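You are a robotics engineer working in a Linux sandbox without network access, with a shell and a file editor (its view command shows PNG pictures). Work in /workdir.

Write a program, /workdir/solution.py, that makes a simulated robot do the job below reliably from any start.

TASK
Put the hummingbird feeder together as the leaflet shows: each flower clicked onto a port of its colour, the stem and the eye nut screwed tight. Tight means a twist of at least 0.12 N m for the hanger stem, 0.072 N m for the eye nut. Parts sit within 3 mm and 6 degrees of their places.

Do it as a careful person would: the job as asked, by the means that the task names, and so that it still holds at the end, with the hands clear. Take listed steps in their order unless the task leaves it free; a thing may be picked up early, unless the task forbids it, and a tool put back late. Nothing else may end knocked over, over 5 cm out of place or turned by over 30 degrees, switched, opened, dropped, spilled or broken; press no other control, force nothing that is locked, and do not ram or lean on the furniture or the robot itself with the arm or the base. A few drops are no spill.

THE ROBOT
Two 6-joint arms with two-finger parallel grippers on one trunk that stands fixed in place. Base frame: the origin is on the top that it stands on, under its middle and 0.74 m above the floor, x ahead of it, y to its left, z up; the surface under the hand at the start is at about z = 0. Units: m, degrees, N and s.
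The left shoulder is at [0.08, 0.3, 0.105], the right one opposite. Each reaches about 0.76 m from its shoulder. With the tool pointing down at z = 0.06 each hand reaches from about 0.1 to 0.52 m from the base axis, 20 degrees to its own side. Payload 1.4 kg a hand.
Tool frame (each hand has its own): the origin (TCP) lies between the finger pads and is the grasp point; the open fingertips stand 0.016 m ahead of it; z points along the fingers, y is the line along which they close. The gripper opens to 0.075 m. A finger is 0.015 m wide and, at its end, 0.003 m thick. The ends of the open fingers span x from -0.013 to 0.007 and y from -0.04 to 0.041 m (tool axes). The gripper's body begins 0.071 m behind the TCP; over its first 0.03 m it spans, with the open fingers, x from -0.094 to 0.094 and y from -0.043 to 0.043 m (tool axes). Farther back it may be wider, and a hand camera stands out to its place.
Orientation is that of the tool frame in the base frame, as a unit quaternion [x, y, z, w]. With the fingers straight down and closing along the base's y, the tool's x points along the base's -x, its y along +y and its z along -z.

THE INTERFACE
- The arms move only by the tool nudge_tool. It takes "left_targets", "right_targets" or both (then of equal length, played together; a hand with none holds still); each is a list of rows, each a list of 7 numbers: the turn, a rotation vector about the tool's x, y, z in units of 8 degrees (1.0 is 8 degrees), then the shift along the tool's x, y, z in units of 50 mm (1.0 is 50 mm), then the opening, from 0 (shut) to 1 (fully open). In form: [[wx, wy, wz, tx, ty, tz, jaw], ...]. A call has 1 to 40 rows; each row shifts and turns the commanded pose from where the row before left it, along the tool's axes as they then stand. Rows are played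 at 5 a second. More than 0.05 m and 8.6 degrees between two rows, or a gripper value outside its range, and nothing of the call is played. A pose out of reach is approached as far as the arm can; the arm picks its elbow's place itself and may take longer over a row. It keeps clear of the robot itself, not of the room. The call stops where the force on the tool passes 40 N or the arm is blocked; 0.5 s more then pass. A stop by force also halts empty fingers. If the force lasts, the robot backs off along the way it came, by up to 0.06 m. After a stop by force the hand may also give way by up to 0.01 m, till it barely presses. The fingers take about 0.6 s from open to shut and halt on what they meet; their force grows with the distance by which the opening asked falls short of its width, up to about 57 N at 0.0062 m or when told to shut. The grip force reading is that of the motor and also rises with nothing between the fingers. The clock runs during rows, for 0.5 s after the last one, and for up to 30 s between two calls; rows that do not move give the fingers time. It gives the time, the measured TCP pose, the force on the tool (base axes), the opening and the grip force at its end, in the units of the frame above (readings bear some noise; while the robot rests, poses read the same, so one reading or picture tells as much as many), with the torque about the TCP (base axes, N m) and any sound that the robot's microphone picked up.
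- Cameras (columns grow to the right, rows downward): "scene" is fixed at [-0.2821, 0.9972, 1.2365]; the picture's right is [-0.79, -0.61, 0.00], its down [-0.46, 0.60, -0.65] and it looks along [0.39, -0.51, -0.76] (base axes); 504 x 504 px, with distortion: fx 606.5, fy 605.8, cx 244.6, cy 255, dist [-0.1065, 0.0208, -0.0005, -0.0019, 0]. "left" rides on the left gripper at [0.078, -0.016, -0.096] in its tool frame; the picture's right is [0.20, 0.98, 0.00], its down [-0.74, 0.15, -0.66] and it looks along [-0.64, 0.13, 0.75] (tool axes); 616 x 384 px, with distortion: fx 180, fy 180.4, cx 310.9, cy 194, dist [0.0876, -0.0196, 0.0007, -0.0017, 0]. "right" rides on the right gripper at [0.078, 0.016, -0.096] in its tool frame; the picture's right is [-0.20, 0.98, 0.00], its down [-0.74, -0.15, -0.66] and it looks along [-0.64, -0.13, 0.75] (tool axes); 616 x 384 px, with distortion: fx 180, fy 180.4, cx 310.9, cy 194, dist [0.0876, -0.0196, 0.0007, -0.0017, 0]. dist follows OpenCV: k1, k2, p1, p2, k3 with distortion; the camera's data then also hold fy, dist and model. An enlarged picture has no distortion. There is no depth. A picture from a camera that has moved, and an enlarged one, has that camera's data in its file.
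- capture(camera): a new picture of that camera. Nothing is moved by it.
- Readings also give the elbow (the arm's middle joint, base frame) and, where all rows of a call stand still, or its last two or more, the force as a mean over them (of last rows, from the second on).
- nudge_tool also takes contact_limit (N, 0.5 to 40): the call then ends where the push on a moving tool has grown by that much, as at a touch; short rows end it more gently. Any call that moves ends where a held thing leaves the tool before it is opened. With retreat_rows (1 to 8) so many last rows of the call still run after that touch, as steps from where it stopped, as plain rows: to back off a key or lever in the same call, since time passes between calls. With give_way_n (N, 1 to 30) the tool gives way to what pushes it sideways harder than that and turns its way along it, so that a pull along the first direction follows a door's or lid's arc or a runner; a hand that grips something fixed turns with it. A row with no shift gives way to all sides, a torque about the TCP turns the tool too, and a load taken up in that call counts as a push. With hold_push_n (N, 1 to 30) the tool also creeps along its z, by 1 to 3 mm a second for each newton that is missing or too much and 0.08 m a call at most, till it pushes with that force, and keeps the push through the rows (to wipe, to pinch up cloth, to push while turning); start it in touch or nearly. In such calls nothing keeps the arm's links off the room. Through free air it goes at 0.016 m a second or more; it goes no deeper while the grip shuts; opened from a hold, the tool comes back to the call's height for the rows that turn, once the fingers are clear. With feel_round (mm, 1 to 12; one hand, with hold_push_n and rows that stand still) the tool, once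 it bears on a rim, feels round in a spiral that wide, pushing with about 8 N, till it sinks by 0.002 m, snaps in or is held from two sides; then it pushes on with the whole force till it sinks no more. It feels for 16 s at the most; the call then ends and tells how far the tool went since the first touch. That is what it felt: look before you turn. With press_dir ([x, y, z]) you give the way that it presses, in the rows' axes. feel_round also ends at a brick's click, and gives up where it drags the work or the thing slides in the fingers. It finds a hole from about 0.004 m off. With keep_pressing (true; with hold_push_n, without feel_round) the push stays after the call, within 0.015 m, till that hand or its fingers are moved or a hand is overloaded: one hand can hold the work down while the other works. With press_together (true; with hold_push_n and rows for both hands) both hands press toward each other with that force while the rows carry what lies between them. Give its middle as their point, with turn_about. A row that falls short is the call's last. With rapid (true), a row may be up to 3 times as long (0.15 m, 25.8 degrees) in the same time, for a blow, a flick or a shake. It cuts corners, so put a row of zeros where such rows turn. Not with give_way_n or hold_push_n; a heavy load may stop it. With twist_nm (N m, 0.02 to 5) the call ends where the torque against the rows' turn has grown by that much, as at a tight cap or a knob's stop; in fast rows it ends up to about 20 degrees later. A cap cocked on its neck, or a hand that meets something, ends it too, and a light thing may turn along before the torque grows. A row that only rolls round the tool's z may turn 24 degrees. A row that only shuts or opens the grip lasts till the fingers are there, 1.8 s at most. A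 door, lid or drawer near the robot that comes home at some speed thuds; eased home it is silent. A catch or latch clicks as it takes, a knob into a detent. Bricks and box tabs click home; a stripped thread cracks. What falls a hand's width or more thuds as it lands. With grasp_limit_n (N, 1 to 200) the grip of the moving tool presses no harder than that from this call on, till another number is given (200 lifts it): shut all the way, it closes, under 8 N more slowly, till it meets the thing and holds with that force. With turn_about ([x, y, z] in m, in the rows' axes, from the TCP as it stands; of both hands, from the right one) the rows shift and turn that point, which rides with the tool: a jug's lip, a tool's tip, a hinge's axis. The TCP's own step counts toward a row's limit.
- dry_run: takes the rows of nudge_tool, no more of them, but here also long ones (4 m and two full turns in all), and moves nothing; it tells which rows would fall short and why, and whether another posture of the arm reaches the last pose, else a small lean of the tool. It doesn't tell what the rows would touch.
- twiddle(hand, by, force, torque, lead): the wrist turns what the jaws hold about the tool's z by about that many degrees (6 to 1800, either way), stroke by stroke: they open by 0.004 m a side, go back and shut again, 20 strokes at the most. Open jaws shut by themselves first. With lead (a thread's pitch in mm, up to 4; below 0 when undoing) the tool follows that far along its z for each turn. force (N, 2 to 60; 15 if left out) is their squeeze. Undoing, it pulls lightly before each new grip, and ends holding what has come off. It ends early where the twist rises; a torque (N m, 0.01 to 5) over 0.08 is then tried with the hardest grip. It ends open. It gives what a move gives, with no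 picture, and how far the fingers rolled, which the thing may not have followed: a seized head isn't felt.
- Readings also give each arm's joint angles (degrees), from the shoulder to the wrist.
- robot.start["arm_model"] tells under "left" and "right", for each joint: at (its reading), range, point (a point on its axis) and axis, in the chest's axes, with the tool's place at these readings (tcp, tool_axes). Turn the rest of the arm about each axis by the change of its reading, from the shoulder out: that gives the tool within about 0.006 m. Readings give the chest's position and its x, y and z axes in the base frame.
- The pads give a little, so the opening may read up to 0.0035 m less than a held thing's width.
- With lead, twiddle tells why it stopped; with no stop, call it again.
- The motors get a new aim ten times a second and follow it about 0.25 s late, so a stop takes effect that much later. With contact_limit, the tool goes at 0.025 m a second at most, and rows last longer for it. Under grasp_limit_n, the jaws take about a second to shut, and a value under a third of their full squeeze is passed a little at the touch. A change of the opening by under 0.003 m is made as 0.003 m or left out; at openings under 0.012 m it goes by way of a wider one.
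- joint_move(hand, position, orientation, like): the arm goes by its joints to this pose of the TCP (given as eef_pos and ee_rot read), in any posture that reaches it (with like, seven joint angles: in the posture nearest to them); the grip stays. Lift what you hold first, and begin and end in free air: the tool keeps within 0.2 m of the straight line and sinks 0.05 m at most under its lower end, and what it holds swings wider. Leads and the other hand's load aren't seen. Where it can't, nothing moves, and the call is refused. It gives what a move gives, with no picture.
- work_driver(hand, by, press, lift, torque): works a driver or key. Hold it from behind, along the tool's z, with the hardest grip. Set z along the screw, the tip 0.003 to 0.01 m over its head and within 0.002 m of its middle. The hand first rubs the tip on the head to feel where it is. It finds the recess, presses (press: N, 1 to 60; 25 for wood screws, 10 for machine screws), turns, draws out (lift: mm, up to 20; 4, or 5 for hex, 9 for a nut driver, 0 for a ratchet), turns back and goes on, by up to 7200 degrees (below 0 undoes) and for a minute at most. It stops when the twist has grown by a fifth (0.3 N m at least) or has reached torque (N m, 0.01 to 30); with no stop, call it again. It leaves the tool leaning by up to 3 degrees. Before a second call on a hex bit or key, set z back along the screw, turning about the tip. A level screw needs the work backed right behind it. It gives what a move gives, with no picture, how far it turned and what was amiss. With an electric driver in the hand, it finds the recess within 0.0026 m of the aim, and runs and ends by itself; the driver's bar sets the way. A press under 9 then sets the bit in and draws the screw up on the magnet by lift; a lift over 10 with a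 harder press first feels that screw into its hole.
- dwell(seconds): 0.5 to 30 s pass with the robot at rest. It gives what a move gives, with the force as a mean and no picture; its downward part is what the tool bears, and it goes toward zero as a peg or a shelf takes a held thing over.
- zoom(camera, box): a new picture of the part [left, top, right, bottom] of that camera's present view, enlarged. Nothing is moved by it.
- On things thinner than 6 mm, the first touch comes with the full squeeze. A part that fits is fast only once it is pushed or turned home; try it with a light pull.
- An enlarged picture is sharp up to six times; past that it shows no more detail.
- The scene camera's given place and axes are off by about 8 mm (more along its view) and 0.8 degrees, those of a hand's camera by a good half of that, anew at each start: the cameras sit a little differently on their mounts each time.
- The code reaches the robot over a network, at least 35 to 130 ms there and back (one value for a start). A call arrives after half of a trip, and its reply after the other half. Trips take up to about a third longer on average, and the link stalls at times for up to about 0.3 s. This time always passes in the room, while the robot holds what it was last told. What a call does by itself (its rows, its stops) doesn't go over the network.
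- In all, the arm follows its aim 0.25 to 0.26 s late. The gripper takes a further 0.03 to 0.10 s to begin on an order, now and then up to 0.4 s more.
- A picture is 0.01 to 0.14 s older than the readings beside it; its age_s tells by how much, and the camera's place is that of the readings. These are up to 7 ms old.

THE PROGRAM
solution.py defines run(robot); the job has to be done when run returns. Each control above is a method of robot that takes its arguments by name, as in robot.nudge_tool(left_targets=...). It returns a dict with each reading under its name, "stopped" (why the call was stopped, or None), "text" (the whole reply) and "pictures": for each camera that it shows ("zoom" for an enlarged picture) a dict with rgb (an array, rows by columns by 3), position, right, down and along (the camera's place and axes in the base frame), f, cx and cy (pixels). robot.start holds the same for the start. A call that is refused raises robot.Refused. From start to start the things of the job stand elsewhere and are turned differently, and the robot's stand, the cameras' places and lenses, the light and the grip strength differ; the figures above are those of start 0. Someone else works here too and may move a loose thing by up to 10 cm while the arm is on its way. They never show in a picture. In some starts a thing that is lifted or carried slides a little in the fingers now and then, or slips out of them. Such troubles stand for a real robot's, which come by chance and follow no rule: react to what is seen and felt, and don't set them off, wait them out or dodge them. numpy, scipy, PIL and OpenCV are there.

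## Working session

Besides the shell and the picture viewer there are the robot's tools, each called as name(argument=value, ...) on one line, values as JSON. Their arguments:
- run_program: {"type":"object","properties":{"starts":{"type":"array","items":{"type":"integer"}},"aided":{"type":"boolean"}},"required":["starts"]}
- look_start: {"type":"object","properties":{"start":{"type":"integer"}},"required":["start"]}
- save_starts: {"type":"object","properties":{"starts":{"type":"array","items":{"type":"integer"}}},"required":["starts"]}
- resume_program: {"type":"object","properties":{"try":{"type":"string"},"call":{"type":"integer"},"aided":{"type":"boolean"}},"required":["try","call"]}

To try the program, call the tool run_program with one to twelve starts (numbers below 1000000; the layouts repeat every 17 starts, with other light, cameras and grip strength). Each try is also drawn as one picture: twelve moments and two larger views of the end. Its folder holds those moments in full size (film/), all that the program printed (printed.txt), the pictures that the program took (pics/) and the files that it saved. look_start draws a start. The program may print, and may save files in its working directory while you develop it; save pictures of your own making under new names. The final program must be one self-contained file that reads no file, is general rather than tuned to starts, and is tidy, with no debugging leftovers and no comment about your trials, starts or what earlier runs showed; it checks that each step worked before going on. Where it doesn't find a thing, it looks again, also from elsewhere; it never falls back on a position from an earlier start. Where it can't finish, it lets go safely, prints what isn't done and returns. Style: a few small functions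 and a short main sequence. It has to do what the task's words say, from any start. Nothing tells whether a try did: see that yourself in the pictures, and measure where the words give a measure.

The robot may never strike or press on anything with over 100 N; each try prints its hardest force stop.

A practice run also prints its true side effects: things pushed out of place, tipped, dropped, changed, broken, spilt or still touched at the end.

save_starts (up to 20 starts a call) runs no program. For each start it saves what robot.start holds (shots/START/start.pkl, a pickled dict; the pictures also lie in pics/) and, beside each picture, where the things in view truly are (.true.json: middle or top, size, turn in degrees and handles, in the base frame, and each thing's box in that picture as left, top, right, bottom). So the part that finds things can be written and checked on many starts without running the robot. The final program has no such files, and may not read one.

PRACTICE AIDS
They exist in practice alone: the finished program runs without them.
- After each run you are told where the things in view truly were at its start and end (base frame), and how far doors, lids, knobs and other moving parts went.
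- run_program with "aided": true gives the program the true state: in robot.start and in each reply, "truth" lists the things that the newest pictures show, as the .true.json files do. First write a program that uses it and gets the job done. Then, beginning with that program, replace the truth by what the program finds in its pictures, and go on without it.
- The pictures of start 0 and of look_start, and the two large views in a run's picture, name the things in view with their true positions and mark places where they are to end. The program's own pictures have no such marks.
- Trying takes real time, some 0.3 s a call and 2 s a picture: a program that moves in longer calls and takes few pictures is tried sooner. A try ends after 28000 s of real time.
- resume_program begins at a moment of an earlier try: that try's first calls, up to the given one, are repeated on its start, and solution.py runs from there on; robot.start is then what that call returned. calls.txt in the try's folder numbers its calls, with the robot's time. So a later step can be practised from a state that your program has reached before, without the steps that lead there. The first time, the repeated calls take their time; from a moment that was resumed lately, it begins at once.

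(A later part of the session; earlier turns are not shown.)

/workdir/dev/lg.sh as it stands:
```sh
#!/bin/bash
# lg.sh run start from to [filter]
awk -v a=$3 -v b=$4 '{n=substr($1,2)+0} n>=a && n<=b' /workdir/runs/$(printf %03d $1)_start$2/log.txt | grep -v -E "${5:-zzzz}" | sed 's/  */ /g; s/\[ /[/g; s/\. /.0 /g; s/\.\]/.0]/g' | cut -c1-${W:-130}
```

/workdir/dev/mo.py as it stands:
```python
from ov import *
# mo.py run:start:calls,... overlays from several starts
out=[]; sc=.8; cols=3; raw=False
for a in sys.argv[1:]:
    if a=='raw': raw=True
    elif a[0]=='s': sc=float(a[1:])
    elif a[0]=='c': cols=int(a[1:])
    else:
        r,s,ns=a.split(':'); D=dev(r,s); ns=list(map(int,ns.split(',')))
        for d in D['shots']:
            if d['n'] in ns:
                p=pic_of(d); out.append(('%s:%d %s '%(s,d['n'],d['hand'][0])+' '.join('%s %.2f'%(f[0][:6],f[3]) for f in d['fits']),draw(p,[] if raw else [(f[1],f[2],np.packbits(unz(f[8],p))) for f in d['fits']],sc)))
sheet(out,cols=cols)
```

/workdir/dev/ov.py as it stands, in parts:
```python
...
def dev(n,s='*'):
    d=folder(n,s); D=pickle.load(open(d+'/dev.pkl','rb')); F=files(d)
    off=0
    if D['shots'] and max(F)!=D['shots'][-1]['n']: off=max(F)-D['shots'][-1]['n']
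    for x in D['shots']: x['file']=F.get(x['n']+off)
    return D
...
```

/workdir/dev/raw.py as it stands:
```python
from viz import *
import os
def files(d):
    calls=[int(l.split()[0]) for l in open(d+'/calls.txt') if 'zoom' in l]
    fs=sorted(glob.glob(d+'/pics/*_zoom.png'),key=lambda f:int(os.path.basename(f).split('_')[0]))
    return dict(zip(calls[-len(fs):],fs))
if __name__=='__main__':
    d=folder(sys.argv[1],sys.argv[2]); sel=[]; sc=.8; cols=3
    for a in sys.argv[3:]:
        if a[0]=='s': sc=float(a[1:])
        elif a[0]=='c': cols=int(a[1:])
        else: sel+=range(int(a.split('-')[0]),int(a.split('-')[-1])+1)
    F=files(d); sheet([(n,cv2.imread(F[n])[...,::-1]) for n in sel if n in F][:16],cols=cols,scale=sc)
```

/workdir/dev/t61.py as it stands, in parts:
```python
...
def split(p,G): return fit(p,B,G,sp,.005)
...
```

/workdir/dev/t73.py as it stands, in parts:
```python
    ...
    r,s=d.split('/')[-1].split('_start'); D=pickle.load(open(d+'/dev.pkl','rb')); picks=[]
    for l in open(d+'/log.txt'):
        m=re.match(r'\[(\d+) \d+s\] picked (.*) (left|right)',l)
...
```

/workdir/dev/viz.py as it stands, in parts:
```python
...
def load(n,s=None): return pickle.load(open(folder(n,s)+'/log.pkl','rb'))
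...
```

```bash
cd /workdir/dev; W=200 ./lg.sh 30 107 330 600 'creep|look basin|held 1.00' | head -120
```

```text
[334 395s] held 0.00 width 26.4 [5.9 2.1 17.0 ] tilt [0.5 -0.1]
[336 397s] held 0.00 width 26.4 [5.9 2.1 17.0 ] tilt [0.4 -0.1]
[341 403s] held 0.00 width 26.4 [5.9 2.1 17.0 ] tilt [0.3 -0.5]
[343 404s] held 0.00 width 26.4 [5.9 2.1 17.0 ] tilt [-0.1 -0.8]
[345 407s] aligned [-1.0 0.5 8.7] tilt [-0.0 0.1] F [0.9, 0.2, 0.9]
[346 409s] tap [0.1 0.5 7.0 ] tilt [-0.6 0.2] F [1.3, 4.0, 8.5]
[347 410s] press 9 [-0.2 0.9 5.6] tilt [-0.4 0.1] F [1.7, 2.0, 15.8]
[348 412s] click False [0.4 0.2 6.9] tilt [-0.7 0.3] F [-0.9, -1.7, 4.4]
[349 413s] rest [1.1 0.5 -0.1]
[352 416s] held 0.00 width 26.4 [5.9 2.1 17.0 ] tilt [0.9 0.3]
[354 418s] held 0.00 width 26.4 [5.9 2.1 17.0 ] tilt [0.4 -0.5]
[359 424s] held 0.00 width 26.4 [5.9 2.1 17.0 ] tilt [0.4 -0.7]
[361 425s] held 0.00 width 26.4 [5.9 2.1 17.0 ] tilt [0.1 -0.5]
[366 431s] held 0.00 width 26.4 [5.9 2.1 17.0 ] tilt [0.3 -0.2]
[368 433s] held 0.00 width 26.4 [5.9 2.1 17.0 ] tilt [0.2 -0.4]
[370 435s] aligned [2.1 -0.2 8.4] tilt [0.0 -0.3] F [1.0, 0.1, 1.4]
[371 437s] tap [2.3 -0.4 6.8] tilt [-0.3 -0.2] F [1.6, 3.6, 8.8]
[372 439s] press 9 [1.9 0.3 5.1] tilt [-0.4 -0.1] F [1.6, 1.6, 14.2]
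[373 440s] click False [2.5 -0.2 6.5] tilt [-0.6 0.1] F [-1.5, -3.7, 2.6]
[374 442s] rest [0.1 0.1 -0.2]
[377 445s] held 0.00 width 26.4 [5.9 2.1 17.0 ] tilt [0.5 -0.8]
[379 446s] held 0.00 width 26.4 [5.9 2.1 17.0 ] tilt [-0.2 -0.7]
[384 452s] held 0.00 width 26.4 [5.9 2.1 17.0 ] tilt [0.5 -0.5]
[386 454s] held 0.00 width 26.4 [5.9 2.1 17.0 ] tilt [0.2 -0.6]
[388 456s] aligned [-0.3 -0.3 11.0 ] tilt [-0.4 0.0 ] F [0.0, -0.9, 0.1]
[389 458s] tap [1.1 -0.9 6.5] tilt [-0.4 0.3] F [0.7, 0.7, 8.5]
[390 460s] press 9 [0.6 0.1 5.1] tilt [-0.1 0.3] F [1.2, 2.1, 15.8]
[391 461s] click False [1.2 -1.0 6.3] tilt [-0.5 0.4] F [0.5, 2.4, 7.2]
[392 462s] rest [1.6 0.1 -0.6]
[395 465s] held 0.00 width 26.4 [5.9 2.1 17.0 ] tilt [0.2 -0.9]
[397 467s] held 0.00 width 26.4 [5.9 2.1 17.0 ] tilt [-0.3 -1.2]
[399 470s] aligned [-1.8 1.1 8.1] tilt [0.3 -0.2] F [1.0, -0.6, 0.4]
[400 471s] tap [-1.0 1.0 6.5] tilt [0.0 0.0] F [0.7, 2.9, 7.5]
[401 473s] press 9 [-1.3 1.6 5.1] tilt [-0.1 0.0 ] F [1.1, 2.2, 15.6]
[402 474s] click False [-1.0 1.0 6.3] tilt [-0.3 0.2] F [-0.6, -1.9, 4.3]
[403 476s] rest [0.0 0.0 -0.5]
[406 479s] held 0.00 width 26.4 [5.9 2.1 17.0 ] tilt [0.3 -1.1]
[408 480s] held 0.00 width 26.4 [5.9 2.1 17.0 ] tilt [0.1 -0.2]
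[413 486s] held 0.00 width 26.4 [5.9 2.1 17.0 ] tilt [0.7 -0.5]
[415 488s] held 0.00 width 26.4 [5.9 2.1 17.0 ] tilt [0.1 -0.7]
[420 494s] held 0.00 width 26.4 [5.9 2.1 17.0 ] tilt [0.5 -0.7]
[422 495s] held 0.00 width 26.4 [5.9 2.1 17.0 ] tilt [0.2 -0.4]
[424 498s] aligned [-0.8 0.0 9.8] tilt [-0.3 -0.1] F [0.7, -1.0, 0.2]
[425 500s] tap [0.1 -0.1 6.5] tilt [-0.4 0.3] F [0.9, 0.3, 7.0]
[426 501s] press 9 [-0.6 0.6 5.2] tilt [-0.2 0.3] F [2.6, 1.3, 15.6]
[427 503s] click False [-0.1 -0.0 6.6] tilt [-0.6 0.3] F [-0.5, -0.2, 5.4]
[428 504s] rest [2.1 0.2 -0.5]
[431 507s] held 0.00 width 26.4 [5.9 2.1 17.0 ] tilt [0.5 -0.4]
[433 509s] held 0.00 width 26.4 [5.9 2.1 17.0 ] tilt [-0.1 -1.2]
[438 515s] held 0.00 width 26.4 [5.9 2.1 17.0 ] tilt [0.4 -0.7]
[440 516s] held 0.00 width 26.4 [5.9 2.1 17.0 ] tilt [0.2 -0.7]
[445 522s] held 0.00 width 26.4 [5.9 2.1 17.0 ] tilt [0.4 -0.8]
[447 524s] held 0.00 width 26.4 [5.9 2.1 17.0 ] tilt [0.2 -0.6]
[449 527s] aligned [3.3 -0.2 9.4] tilt [-0.1 0.2] F [1.3, 0.4, 2.0]
[450 528s] tap [3.2 -0.2 6.7] tilt [-0.4 0.4] F [1.8, 2.7, 8.9]
[451 530s] press 9 [2.7 0.5 5.1] tilt [-0.3 0.2] F [0.5, 1.9, 16.1]
[452 531s] click False [3.2 -0.1 6.4] tilt [-0.5 0.4] F [-0.5, -2.6, 4.5]
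[453 533s] rest [0.5 -0.7 -0.4]
[456 536s] held 0.00 width 26.4 [5.9 2.1 17.0 ] tilt [0.4 -0.9]
[458 538s] held 0.00 width 26.4 [5.9 2.1 17.0 ] tilt [0.1 -0.4]
[463 543s] held 0.82 width 26.0 [5.0 1.0 13.6] tilt [0.3 -1.1]
[465 545s] held 0.82 width 26.0 [5.0 1.0 13.6] tilt [0.1 -0.7]
[467 548s] aligned [0.3 0.8 12.3] tilt [-0.4 0.1] F [-3.1, -5.6, 2.5]
[468 549s] tap [0.8 0.7 11.9] tilt [-0.5 0.2] F [1.2, 2.4, 11.7]
[469 551s] press 9 [-0.1 1.3 10.5] tilt [-0.3 0.1] F [0.5, -0.2, 16.7]
[470 553s] click False [0.7 1.0 11.7] tilt [-0.6 0.2] F [0.3, -0.9, 9.3]
[471 554s] rest [0.0 -0.8 4.8]
[474 557s] held 0.82 width 26.0 [5.0 1.0 13.7] tilt [0.9 0.1]
[476 558s] held 0.82 width 26.0 [5.0 1.0 13.7] tilt [0.0 -0.7]
[481 564s] held 0.82 width 26.0 [5.0 1.0 13.7] tilt [0.7 -0.5]
[483 566s] held 0.82 width 26.0 [5.0 1.0 13.7] tilt [0.3 -0.4]
[488 572s] held 0.82 width 26.0 [5.0 1.1 13.7] tilt [0.7 -0.2]
[490 574s] held 0.82 width 26.0 [5.0 1.1 13.7] tilt [-0.2 -0.9]
[492 577s] aligned [0.9 -2.2 12.6] tilt [-0.4 0.3] F [-1.0, -2.8, 6.0]
[493 578s] tap [1.1 -2.0 12.2] tilt [-0.6 0.2] F [1.7, 2.2, 11.7]
[494 580s] press 9 [0.5 -1.4 10.7] tilt [-0.5 0.4] F [1.2, -2.4, 16.9]
[495 582s] click False [1.5 -2.1 11.9] tilt [-0.8 0.5] F [0.7, -2.6, 9.0]
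[496 583s] rest [0.1 -0.2 5.2]
[499 586s] held 0.82 width 26.0 [5.0 1.0 13.7] tilt [0.6 -1.1]
[501 587s] held 0.82 width 26.0 [5.0 1.1 13.7] tilt [-0.1 -0.5]
[506 593s] held 0.82 width 26.0 [5.0 1.0 13.7] tilt [0.6 -0.8]
[508 595s] held 0.82 width 26.0 [5.0 1.1 13.6] tilt [0.0 -0.6]
[513 601s] held 0.82 width 26.0 [5.0 1.1 13.6] tilt [0.4 -0.9]
[515 602s] held 0.82 width 26.0 [5.0 1.1 13.7] tilt [0.2 -0.7]
[520 608s] held 0.82 width 26.0 [5.0 1.1 13.6] tilt [0.4 -0.6]
[522 610s] held 0.82 width 26.0 [5.0 1.0 13.7] tilt [0.1 -0.5]
[524 613s] aligned [-1.3 -0.0 12.7] tilt [-0.4 -0.1] F [0.7, -0.2, 3.9]
[525 614s] tap [-1.1 0.1 12.2] tilt [-1.0 0.5] F [1.3, 2.3, 11.5]
[526 616s] press 9 [-1.7 0.8 10.7] tilt [-1.1 0.4] F [0.8, 2.5, 17.9]
[527 618s] click False [-1.1 0.2 11.9] tilt [-1.2 0.6] F [-1.0, -3.0, 8.4]
[528 619s] rest [1.2 -0.6 5.1]
[529 620s] FAILED: the white flower does not go on
[531 625s] travel right [1.0 -1.0 34.0 -50.0 -2.0 1.0] lean 17
[532 627s] slid [-386.8 -204.4 -41.8] tilt [0.6 -0.7] F [-2.0, 0.7, 12.4]
[533 628s] ~ nudge_tool stopped in row 1 (right hand): the force on the tool passed its limit at 40 N (the readings are from after the stop); the commanded pose is now the measured one stopped in row 
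[535 630s] look white flower True [344.1 -299.9 3.7] tilt [-0.0 0.0]
[535 630s] put down
[536 630s] grasp right [1.0 3.0 35.0 -51.0 -11.0 -35.0] 1 r16:10.0
[538 633s] travel right [1.0 0.0 28.0 -41.0 -11.0 -35.0] lean 15
[539 633s] look white flower True [344.4 -297.1 3.9] tilt [-0.0 0.0]
[541 634s] look white flower True [344.6 -297.1 2.2] tilt [-0.0 0.0]
[542 636s] felt [345.2 -297.8 1.2] 9.1
[549 642s] picked white flower right [345.2 -297.8] lean 16
[551 647s] travel right [67.0 39.0 -30.0 -26.0 -3.0 -5.0] lean 17
[552 647s] held 0.89 width 26.4 [1.2 -0.2 18.4] tilt [-0.6 -0.3]
[552 647s] bring right [67.0 39.0 -30.0 -26.0 -4.0 -5.0] lean 17 w 26.4
[555 650s] held 0.89 width 26.4 [1.2 -0.2 18.3] tilt [0.2 -0.8]
[557 652s] held 0.89 width 26.4 [1.2 -0.2 18.3] tilt [-0.3 -0.3]
[559 654s] aligned [-0.1 0.1 9.0 ] tilt [-0.1 -0.2] F [0.6, -0.3, 2.7]
[560 656s] tap [-0.5 0.3 6.3] tilt [0.0 0.1] F [1.1, 2.2, 6.1]
[561 657s] press 9 [-1.2 1.0 2.1] tilt [0.3 0.2] F [1.1, 3.1, 13.0]
[562 659s] ~ nudge_tool None heard: snap
[562 659s] press 16 [-1.6 1.1 -2.7] tilt [0.4 0.3] F [1.1, 1.1, 16.9]
[563 661s] click True [-0.2 0.5 -0.2] tilt [-0.1 0.4] F [-1.0, -4.7, 2.0]
[566 663s] look white flower True [240.9 124.7 53.4] tilt [-0.0 0.0]
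[566 663s] CK 9 mount white flower real 1751 cpu 48
[568 668s] travel right [-45.0 -10.0 8.0 -10.0 0.0 0.0] lean 11
[569 668s] grasp left [94.0 36.0 -11.0 -43.0 1.0 5.0] 1 l16:10.0
[571 671s] travel left [94.0 35.0 -17.0 -35.0 1.0 5.0] lean 16
[572 671s] look sealing ring True [21.3 752.7 0.2] tilt [-0.1 0.0 ]
```

```bash
cd /workdir/dev; W=200 ./lg.sh 30 107 296 335 'creep|look basin'; W=200 ./lg.sh 30 109 490 515; python3 - <<'E'
from ov import *
D=dev('30','107'); print([ (d['n'],[(f[0],round(f[3],2)) for f in d['fits']]) for d in D['shots'] if 296<d['n']<335])
E
```

```text
[298 354s] held 0.00 width 26.4 [5.9 2.1 17.0 ] tilt [0.5 -0.6]
[300 355s] held 0.00 width 26.4 [5.9 2.1 17.0 ] tilt [0.0 -0.8]
[302 358s] aligned [-0.6 -0.2 8.7] tilt [0.4 -0.2] F [0.7, -2.2, -0.7]
[303 359s] tap [0.4 -0.5 7.1] tilt [-0.0 0.0] F [1.1, 2.9, 7.1]
[304 361s] press 9 [0.0 0.2 5.8] tilt [0.1 0.2] F [2.1, 1.6, 14.4]
[305 362s] click False [0.7 -0.4 7.1] tilt [-0.3 0.4] F [2.0, 1.8, 5.0]
[306 364s] rest [0.4 -0.5 -0.9]
[309 367s] held 0.00 width 26.4 [5.9 2.1 17.0 ] tilt [0.6 -0.9]
[311 368s] held 0.00 width 26.4 [5.9 2.1 17.0 ] tilt [0.1 -0.5]
[316 374s] held 0.00 width 26.4 [5.9 2.1 17.0 ] tilt [0.4 -0.9]
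[318 376s] held 0.00 width 26.4 [5.9 2.1 17.0 ] tilt [-0.0 -0.9]
[320 379s] aligned [1.8 0.7 7.8] tilt [0.1 -0.1] F [0.4, 0.0, 1.4]
[321 380s] tap [1.6 0.6 7.0 ] tilt [0.1 -0.1] F [0.3, 0.8, 7.7]
[322 382s] press 9 [1.5 1.0 5.4] tilt [-0.0 0.1] F [1.3, 2.5, 15.2]
[323 384s] click False [2.2 0.5 6.8] tilt [-0.2 0.3] F [0.3, 1.1, 5.9]
[324 385s] rest [0.1 0.4 -0.1]
[327 388s] held 0.00 width 26.4 [5.9 2.1 17.0 ] tilt [0.1 -1.5]
[329 390s] held 0.00 width 26.4 [5.9 2.1 17.0 ] tilt [0.1 -0.5]
[334 395s] held 0.00 width 26.4 [5.9 2.1 17.0 ] tilt [0.5 -0.1]
[492 488s] held 1.00 width 26.2 [1.3 -0.2 16.9] tilt [-0.0 0.0]
[494 490s] held 1.00 width 26.2 [1.3 -0.2 16.9] tilt [0.1 -0.2]
[494 490s] picked white flower right [401.0 -462.0] lean 0
[496 495s] travel right [48.0 32.0 -19.0 -16.0 -2.0 -43.0] lean 1
[497 495s] held 1.00 width 26.2 [1.4 -0.3 17.0 ] tilt [0.1 0.7]
[497 495s] look basin True [247.9 4.4 0.6] tilt [-0.5 -0.2]
[497 495s] bring right [48.0 33.0 -18.0 -17.0 -3.0 -42.0] lean 1 w 26.2
[500 498s] held 1.00 width 26.2 [1.4 -0.3 17.1] tilt [0.5 -0.9]
[500 498s] look basin True [248.3 4.0 0.6] tilt [-0.5 -0.1]
[501 500s] creep [-0.1 -1.0 16.1] tilt [0.1 -0.2] F [-0.6, -0.7, 1.2]
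[502 500s] held 1.00 width 26.2 [1.4 -0.3 17.1] tilt [-0.3 -0.3]
[502 500s] look basin True [248.6 4.1 0.4] tilt [-0.5 -0.1]
[503 502s] creep [0.2 0.5 12.5] tilt [-0.2 -0.4] F [-0.4, -0.2, 1.4]
[504 503s] creep [0.8 0.0 10.6] tilt [-0.3 -0.3] F [0.2, -0.3, 1.6]
[504 503s] aligned [0.8 0.0 10.6] tilt [-0.3 -0.3] F [0.2, -0.3, 1.6]
[505 504s] tap [-0.2 -0.2 5.0 ] tilt [-0.1 0.2] F [1.7, -0.6, 5.0]
[506 506s] press 9 [-0.3 -0.8 1.9] tilt [-0.1 0.4] F [0.5, -0.3, 11.3]
[507 507s] ~ nudge_tool stopped in row 4 (right hand): the force on the tool passed its limit at 40 N (the readings are from after the stop); the commanded pose is now the measured one heard: snap | s
[507 507s] press 16 [0.2 -0.9 -1.3] tilt [0.2 0.3] F [0.9, -0.4, 2.6]
[508 508s] click True [0.2 -0.8 -1.1] tilt [0.2 0.3] F [1.2, 0.3, 0.7]
[511 511s] look white flower True [298.3 3.5 54.2] tilt [-0.0 -0.0]
[511 511s] look basin True [248.6 4.1 1.2] tilt [-0.2 -0.2]
[511 511s] CK 9 mount white flower real 1220 cpu 87
[513 515s] travel right [-45.0 -10.0 8.0 -10.0 0.0 0.0] lean 9
[514 515s] grasp left [-34.0 -20.0 56.0 -35.0 1.0 29.0] 1 l0:10.0
[(298, [('black', np.float64(0.34)), ('basin', np.float64(0.88))]), (300, [('black', np.float64(0.14)), ('basin', np.float64(0.83))]), (309, [('black', np.float64(0.41)), ('basin', np.float64(0.85))]), (311, [('black', np.float64(0.0)), ('basin', np.float64(0.85))]), (316, [('black', np.float64(0.48)), ('basin', np.float64(0.86))]), (318, [('black', np.float64(0.82)), ('basin', np.float64(0.82))]), (327, [('black', np.float64(0.34)), ('basin', np.float64(0.86))]), (329, [('black', np.float64(0.55)), ('basin', np.float64(0.84))]), (334, [('black', np.float64(0.34)), ('basin', np.float64(0.86))])]
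```

```bash
cd /workdir/dev; W=200 ./lg.sh 30 107 272 298 'creep'; python3 - <<'E'
from ov import *
D=dev('30','107'); print([ (d['n'],[(f[0],round(f[3],2)) for f in d['fits']]) for d in D['shots'] if 272<d['n']<300])
E
```

```text
[272 325s] tap [-0.6 -0.5 7.0 ] tilt [-0.0 0.1] F [2.3, 1.0, 6.4]
[273 327s] press 9 [0.1 -0.8 3.4] tilt [-0.3 0.2] F [1.4, 0.4, 13.6]
[274 328s] ~ nudge_tool None heard: snap
[274 328s] press 16 [0.4 -1.2 -1.7] tilt [-0.4 0.8] F [2.5, 1.1, 18.5]
[275 330s] click True [-0.2 -0.5 0.5] tilt [-0.1 0.5] F [0.7, 0.6, 3.7]
[278 333s] look white flower True [294.6 53.9 54.9] tilt [-0.0 0.0]
[278 333s] look basin True [248.2 72.9 2.2] tilt [-0.0 -0.0]
[278 333s] CK 8 mount white flower real 729 cpu 39
[279 333s] grasp right [16.0 20.0 15.0 -52.0 -3.0 -4.0] 1 r16:10.0
[281 336s] travel right [16.0 18.0 9.0 -43.0 -3.0 -4.0] lean 15
[282 336s] look white flower True [413.3 -202.8 3.2] tilt [-0.0 0.0]
[284 338s] look white flower True [413.2 -203.9 3.6] tilt [-0.0 -0.0]
[285 340s] felt [415.0 -203.9 1.8] 10.6
[290 344s] held 0.00 width 26.4 [5.9 2.1 17.0 ] tilt [0.0 -0.0]
[292 346s] held 0.00 width 26.4 [5.9 2.1 17.0 ] tilt [-1.3 -0.1]
[292 346s] picked white flower right [415.0 -203.9] lean 18
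[294 350s] travel right [67.0 39.0 -31.0 -26.0 2.0 11.0] lean 16
[295 350s] held 0.00 width 26.4 [5.9 2.1 17.0 ] tilt [-0.3 0.8]
[295 350s] look basin True [250.2 72.6 1.7] tilt [-0.4 -0.3]
[295 350s] bring right [67.0 40.0 -31.0 -26.0 1.0 11.0] lean 16 w 26.4
[298 354s] held 0.00 width 26.4 [5.9 2.1 17.0 ] tilt [0.5 -0.6]
[298 354s] look basin True [249.5 73.2 1.6] tilt [-0.4 -0.4]
[(278, [('white flower', np.float64(1.0)), ('black', np.float64(1.0)), ('basin', np.float64(0.95))]), (282, [('white', np.float64(0.74)), ('white flower', np.float64(0.84)), ('black', np.float64(1.0))]), (284, [('white flower', np.float64(0.79)), ('black', np.float64(1.0))]), (290, [('black', np.float64(0.38))]), (292, [('black', np.float64(0.43))]), (295, [('black', np.float64(0.75)), ('basin', np.float64(0.85)), ('red', np.float64(0.85))]), (298, [('black', np.float64(0.34)), ('basin', np.float64(0.88))])]
```

```bash
cd /workdir/dev; python3 mo.py 30:107:282,284,290,292,298,463; W=200 ./lg.sh 30 107 284 292; python3 - <<'E'
from ov import *
D=dev('30','107')
for l in D['log']:
    if 284<l['n']<292: print(l['n'],l['r']['right_eef_pos'],l['r']['right_contact_force'],l['r']['right_width'])
E
```

```text
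[284 338s] look white flower True [413.2 -203.9 3.6] tilt [-0.0 -0.0]
[285 340s] felt [415.0 -203.9 1.8] 10.6
[290 344s] held 0.00 width 26.4 [5.9 2.1 17.0 ] tilt [0.0 -0.0]
[292 346s] held 0.00 width 26.4 [5.9 2.1 17.0 ] tilt [-1.3 -0.1]
[292 346s] picked white flower right [415.0 -203.9] lean 18
285 [0.4111, -0.2049, 0.017] [0.9, 1.8, 10.6] 0.0403
286 [0.4108, -0.2052, 0.0178] [3.0, 2.6, 3.4] 0.0403
287 [0.4113, -0.2053, 0.0173] [-6.4, -0.8, 3.6] 0.0403
288 [0.4112, -0.2055, 0.018] [2.3, 3.1, 3.6] 0.0403
289 [0.4202, -0.2063, 0.0188] [2.0, 1.4, 1.2] 0.0264
291 [0.4275, -0.2065, 0.0442] [0.2, 1.3, -2.1] 0.0264
```

View /tmp/a.png

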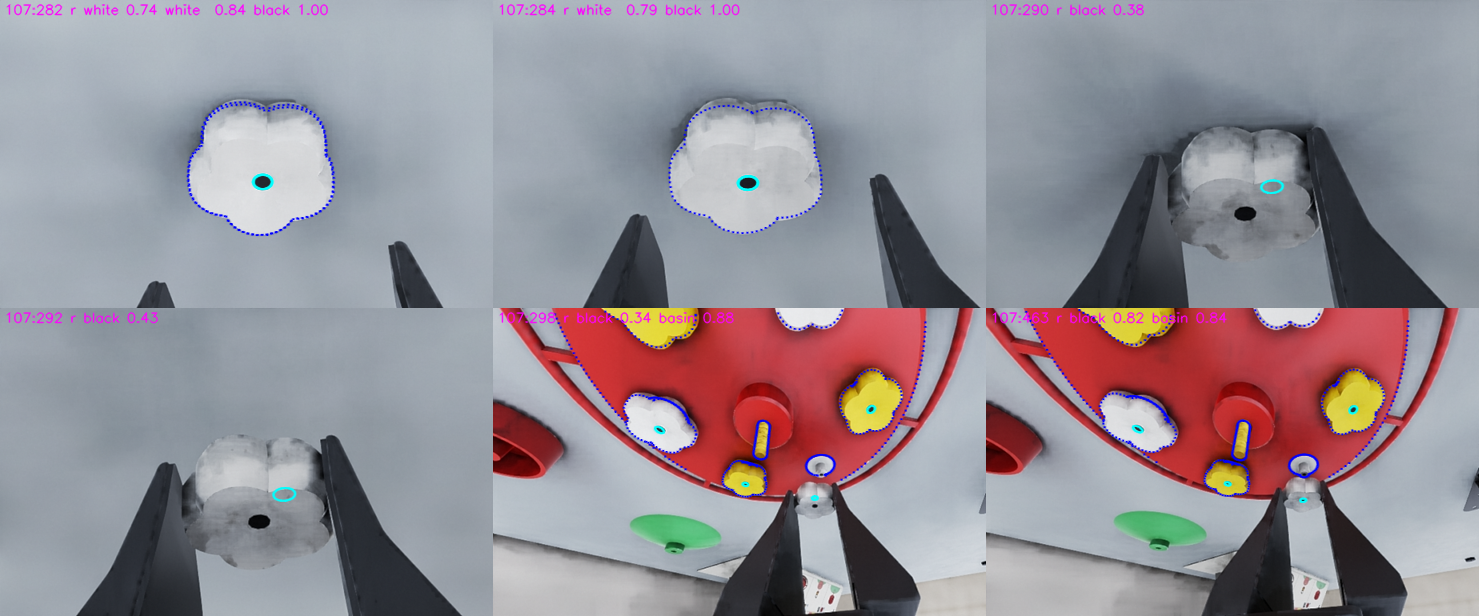

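```bash
cd /workdir/dev; cat > t74.py <<'E'
import pickle,glob,numpy as np
np.set_printoptions(precision=1,suppress=True,linewidth=200)
R=[]
for d in sorted(glob.glob('/workdir/runs/0[23][790]_start*')):
    if not any(k in d for k in ('027','029','030')): continue
    try: L=pickle.load(open(d+'/dev.pkl','rb'))['log']
    except Exception as e: continue
    for i,l in enumerate(L):
        if 'grasp_limit_n' in l['args']:
            h=[k for k in l['args'] if k.endswith('targets')][0].split('_')[0]
            p=np.array(l['r'][h+'_eef_pos']); 
            if p[2]>.03: continue
            dd=(p-L[i-1]['r'][h+'_eef_pos'])*1e3
            k=1
            while L[i-k-1]['n']==L[i-k]['n']-1: k+=1
            R.append((np.linalg.norm(dd),d[-12:],l['n'],dd,l['r'][h+'_width'],k,[L[i-j]['r'][h+'_contact_force'][2] for j in range(k,0,-1)]))
R.sort(key=lambda r:-r[0]); print(len(R),np.percentile([r[0] for r in R],(50,90,95,99)))
for r in R[:14]: print(r[1:])
print(np.bincount([r[5] for r in R]))
E
python3 t74.py; W=200 ./lg.sh 30 110 560 720 'creep|look basin|held 1.00|held 0.9' | head -60;  W=200 ./lg.sh 30 112 365 395 'creep|look basin'
```

```text
448 [0.5 1.8 2.4 5.3]
('030_start107', 289, array([ 9. , -0.8,  0.8]), 0.0264, 4, [10.6, 3.4, 3.6, 3.6])
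('/029_start97', 295, array([3.1, 6.6, 0.6]), 0.0209, 4, [8.8, 2.2, 1.7, -2.3])
('030_start104', 630, array([ 7.2,  0.3, -0.2]), 0.0245, 4, [13.3, 5.4, 5.0, 2.6])
('029_start116', 742, array([ 6. , -0.1, -0.1]), 0.0244, 4, [15.3, 2.6, 3.1, 6.5])
('030_start102', 686, array([5.1, 1.5, 0. ]), 0.025, 4, [11.8, 4.3, 4.6, 4.1])
('030_start109', 278, array([-5. , -1.3, -0.4]), 0.0262, 4, [5.1, -1.0, 0.6, -0.6])
('029_start116', 280, array([-0.5, -4.2, -0.1]), 0.026, 4, [7.2, 5.3, 4.7, 5.8])
('/029_start99', 742, array([3.9, 0.2, 0.2]), 0.0248, 4, [15.0, 5.5, 5.1, 4.4])
('/029_start98', 348, array([-0.3,  3.8,  0.3]), 0.0216, 4, [7.8, 1.5, 0.6, -1.3])
('/029_start97', 105, array([-3.6, -0.8,  0.4]), 0.0264, 4, [7.9, -0.7, 0.7, -0.6])
('/029_start92', 725, array([-0.7, -0.3, -3.5]), 0.0552, 1, [2.3])
('030_start107', 836, array([ 3.2, -0.8,  0. ]), 0.0248, 4, [14.3, 4.9, 5.5, 4.6])
('/027_start73', 211, array([-1.6,  2.6,  0.1]), 0.0262, 4, [5.5, -0.6, -0.3, 0.0])
('/027_start76', 896, array([3. , 0.4, 0. ]), 0.0246, 4, [15.2, 6.1, 4.3, 4.6])
[  0  57  67 102 203  15   3   1]
[560 668s] tap [-1.3 -0.5 49.7] tilt [0.0 0.1] F [-1.2, 0.0, 6.1]
[561 669s] rest [-0.0 -0.5 -1.1]
[575 683s] aligned [0.3 0.5 51.9] tilt [0.2 0.1] F [-1.8, -0.2, 0.7]
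[576 684s] tap [5.0 0.8 51.1] tilt [-0.8 0.0 ] F [-0.7, -0.1, 5.7]
[577 686s] rest [4.2 0.1 0.4]
[584 692s] aligned [0.1 -1.1 52.1] tilt [0.3 0.5] F [-1.2, 0.1, -0.3]
[585 694s] tap [6.1 -0.1 50.5] tilt [-0.9 0.5] F [0.6, -1.3, 5.8]
[586 695s] rest [5.6 0.7 -0.2]
[593 702s] aligned [-0.7 1.2 51.8] tilt [-0.1 -0.1] F [0.0, -0.5, 1.9]
[594 704s] tap [3.3 1.4 50.0 ] tilt [-0.8 0.2] F [-0.3, -0.3, 5.8]
[595 705s] rest [4.1 0.4 -0.7]
[616 726s] aligned [-1.3 0.0 54.2] tilt [-0.1 0.0 ] F [-0.7, -0.3, 0.7]
[617 728s] tap [-1.1 0.3 45.7] tilt [0.3 0.0 ] F [-1.1, -0.3, 2.1]
[618 730s] slid [-0.5 -1.2 -0.6] tilt [-0.7 0.1] F [1.8, -0.9, 3.5]
[621 733s] look rain guard True [246.5 18.9 127.4] tilt [0.2 0.3]
[621 733s] CK 13 mount rain guard real 1578 cpu 46
[623 737s] travel left [45.0 -10.0 8.0 -10.0 0.0 0.0] lean 11
[624 737s] grasp right [-0.0 -7.0 45.0 -63.0 -1.0 -1.0] 1 r24:10.0
[626 740s] travel right [-0.0 -10.0 38.0 -53.0 -1.0 -1.0] lean 24
[627 740s] look ant moat True [332.7 -303.5 1.2] tilt [1.2 -0.4]
[629 741s] look ant moat True [332.4 -304.5 0.9] tilt [1.0 -0.6]
[633 746s] picked ant moat right [332.4 -304.5] lean 24
[635 750s] travel right [52.0 12.0 -23.0 -15.0 3.0 7.0] lean 25
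[637 752s] bring right [60.0 10.0 -20.0 -16.0 -1.0 0.0] lean 25 w 54.0
[651 765s] aligned [-0.4 -0.3 38.7] tilt [-0.0 0.2] F [0.1, -0.9, 1.2]
[652 767s] tap [0.6 -0.2 30.9] tilt [0.5 0.2] F [0.4, 0.3, 1.8]
[653 769s] slid [1.2 1.6 1.2] tilt [-0.6 -0.2] F [2.3, 3.0, 4.6]
[656 772s] look ant moat True [243.8 19.7 155.3] tilt [0.7 0.8]
[656 772s] CK 14 mount ant moat real 1648 cpu 48
[656 772s] grasp None None 0
[656 772s] no direct pick
[658 778s] travel right [-45.0 -10.0 8.0 -10.0 0.0 0.0] lean 10
[659 778s] grasp left [56.0 36.0 -9.0 -51.0 -10.0 -17.0] 1 l24:10.0
[661 780s] travel left [56.0 35.0 -16.0 -42.0 -10.0 -17.0] lean 24
[662 780s] look lying nut True [338.5 684.0 2.5] tilt [-0.2 -0.6]
[664 782s] look lying nut True [338.0 683.5 2.3] tilt [-0.3 -0.6]
[669 788s] picked lying nut left [338.0 683.5] lean 24
[671 792s] travel left [2.0 -8.0 39.0 -56.0 -3.0 1.0] lean 23
[675 797s] look lying nut True [338.9 300.5 0.8] tilt [-2.8 -0.2]
[675 797s] put down
[676 797s] grasp left [21.0 15.0 30.0 -39.0 -24.0 69.0] 1 l24:10.0
[678 801s] travel left [21.0 11.0 25.0 -30.0 -24.0 69.0] lean 23
[679 801s] look lying nut True [337.2 296.7 1.0 ] tilt [-1.3 0.2]
[681 802s] look lying nut True [336.9 297.0 0.7] tilt [-0.6 -0.1]
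[685 807s] picked lying nut left [336.9 297.0 ] lean 24
[687 812s] travel left [0.0 -19.0 51.0 -65.0 -4.0 -10.0] lean 32
[691 817s] look eye nut True [316.9 308.0 -0.4] tilt [-0.7 -0.0 ]
[691 817s] put down
[692 817s] grasp left [2.0 -11.0 51.0 -65.0 -3.0 0.0] 1 l25:10.0
[694 819s] travel left [2.0 -15.0 44.0 -54.0 -3.0 0.0] lean 25
[695 819s] look eye nut True [317.0 309.6 -0.6] tilt [-0.5 0.1]
[698 822s] look eye nut True [316.2 309.8 -0.3] tilt [-0.5 0.1]
[699 824s] felt [316.1 309.7 -0.3] 13.4
[702 826s] held 0.88 width 24.4 [3.8 0.4 18.0 ] tilt [-0.2 -0.1]
[704 828s] held 0.88 width 24.4 [3.8 0.4 17.9] tilt [-0.1 0.1]
[704 828s] picked eye nut left [316.1 309.7] lean 24
[706 832s] travel left [-56.0 4.0 -12.0 -18.0 -4.0 1.0] lean 24
[707 832s] bring left [-55.0 4.0 -13.0 -17.0 -4.0 0.0] lean 24 w 24.4
[717 841s] held 0.85 width 24.4 [3.9 0.1 18.4] tilt [-0.3 -0.1]
[366 423s] travel left [-57.0 -2.0 8.0 -32.0 0.0 -1.0] lean 29
[367 423s] held 0.81 width 20.7 [37.9 -2.2 67.1] tilt [-0.7 -2.3]
[367 423s] bring left [-57.0 -1.0 10.0 -33.0 2.0 -2.0] lean 29 w 20.7
[370 426s] held 0.78 width 20.7 [37.9 -2.2 66.7] tilt [-1.5 -0.4]
[372 428s] held 0.81 width 20.7 [37.7 -2.3 67.8] tilt [-0.2 -0.0 ]
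[374 430s] aligned [-0.4 -0.6 15.1] tilt [0.4 0.1] F [-0.3, -1.1, 0.6]
[375 432s] tap [10.8 -0.1 12.5] tilt [-1.6 0.0 ] F [-0.9, -2.2, 5.1]
[376 433s] rest [10.8 -0.1 -0.0 ]
[379 436s] held 0.62 width 20.7 [40.5 0.2 66.6] tilt [-1.0 -3.6]
[381 438s] held 0.85 width 20.7 [46.5 -2.0 62.5] tilt [5.2 -6.3]
[386 444s] held 0.89 width 20.7 [46.2 -2.0 61.4] tilt [-1.8 0.9]
[388 445s] held 0.84 width 20.7 [46.0 -1.9 61.8] tilt [-0.9 0.2]
[390 448s] aligned [0.5 0.4 13.9] tilt [0.0 -0.1] F [-0.6, -0.3, 1.6]
[391 450s] FAILED: the hanger stem has turned in the fingers
[393 456s] travel left [35.0 27.0 -10.0 -53.0 -2.0 -6.0] lean 37
[394 457s] slid [-363.9 504.7 -65.7] tilt [0.4 -0.5] F [1.2, -0.2, 2.8]
```

```bash
cd /workdir/runs; for f in 0[123]*_start*/log.txt; do grep -H -m2 "slipped\|left the tool" $f | cut -c1-150; done | sed 's/\/log.txt//' | head -60; ls -d 02[2-9]* 030* | wc -l
```

```text
023_start17:[79 121s]   ~ nudge_tool stopped in row 3 (left hand): the held thing left the tool; the commanded pose is now the measured one st
023_start17:[79 121s] FAILED: the perch ring slipped out of the fingers
023_start21:[694 905s]   ~ nudge_tool stopped in row 7 (left hand): the held thing left the tool; the commanded pose is now the measured one s
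023_start21:[694 905s] FAILED: the eye nut slipped out of the fingers
023_start30:[671 961s]   ~ nudge_tool stopped in row 24 (left hand): the held thing left the tool; the commanded pose is now the measured one 
023_start30:[671 961s] FAILED: the eye nut slipped out of the fingers
026_start62:[732 873s]   ~ nudge_tool stopped in row 6 (right hand): the held thing left the tool; the commanded pose is now the measured one 
026_start62:[732 873s] FAILED: the cover slipped out of the fingers
026_start65:[353 436s]   ~ nudge_tool stopped in row 5 (left hand): the held thing left the tool; the commanded pose is now the measured one s
026_start65:[353 436s] FAILED: the basin slipped out of the fingers
027_start74:[631 803s]   ~ nudge_tool stopped in row 6 (left hand): the held thing left the tool; the commanded pose is now the measured one s
027_start74:[631 803s] FAILED: the lying nut slipped out of the fingers
029_start85:[108 145s]   ~ nudge_tool stopped in row 1 (left hand): the held thing left the tool; the commanded pose is now the measured one s
029_start85:[108 145s] FAILED: the cover slipped out of the fingers
029_start87:[51 72s]   ~ nudge_tool stopped in row 6 (left hand): the held thing left the tool; the commanded pose is now the measured one sto
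029_start87:[51 72s] FAILED: the perch ring slipped out of the fingers
029_start92:[121 162s]   ~ nudge_tool stopped in row 5 (right hand): the held thing left the tool; the commanded pose is now the measured one 
029_start92:[121 162s] FAILED: the cover slipped out of the fingers
030_start106:[596 788s]   ~ nudge_tool stopped in row 5 (right hand): the held thing left the tool; the commanded pose is now the measured one
030_start106:[599 793s] FAILED: the ant moat slipped out of the fingers
75
```

```bash
cd /workdir/dev; python3 - <<'E'
from ov import *
D=dev('29','87'); print([d['n'] for d in D['shots'] if d['n']>45][:30])
E
python3 ov.py 29 87 46-85 s0.6 c4
```

```text
[49, 54, 57, 60, 63, 66, 71, 74, 79, 84, 89, 94, 97, 100, 105, 110, 115, 120, 125, 130, 133, 138, 141, 144, 147, 150, 155, 158, 163, 168]
```

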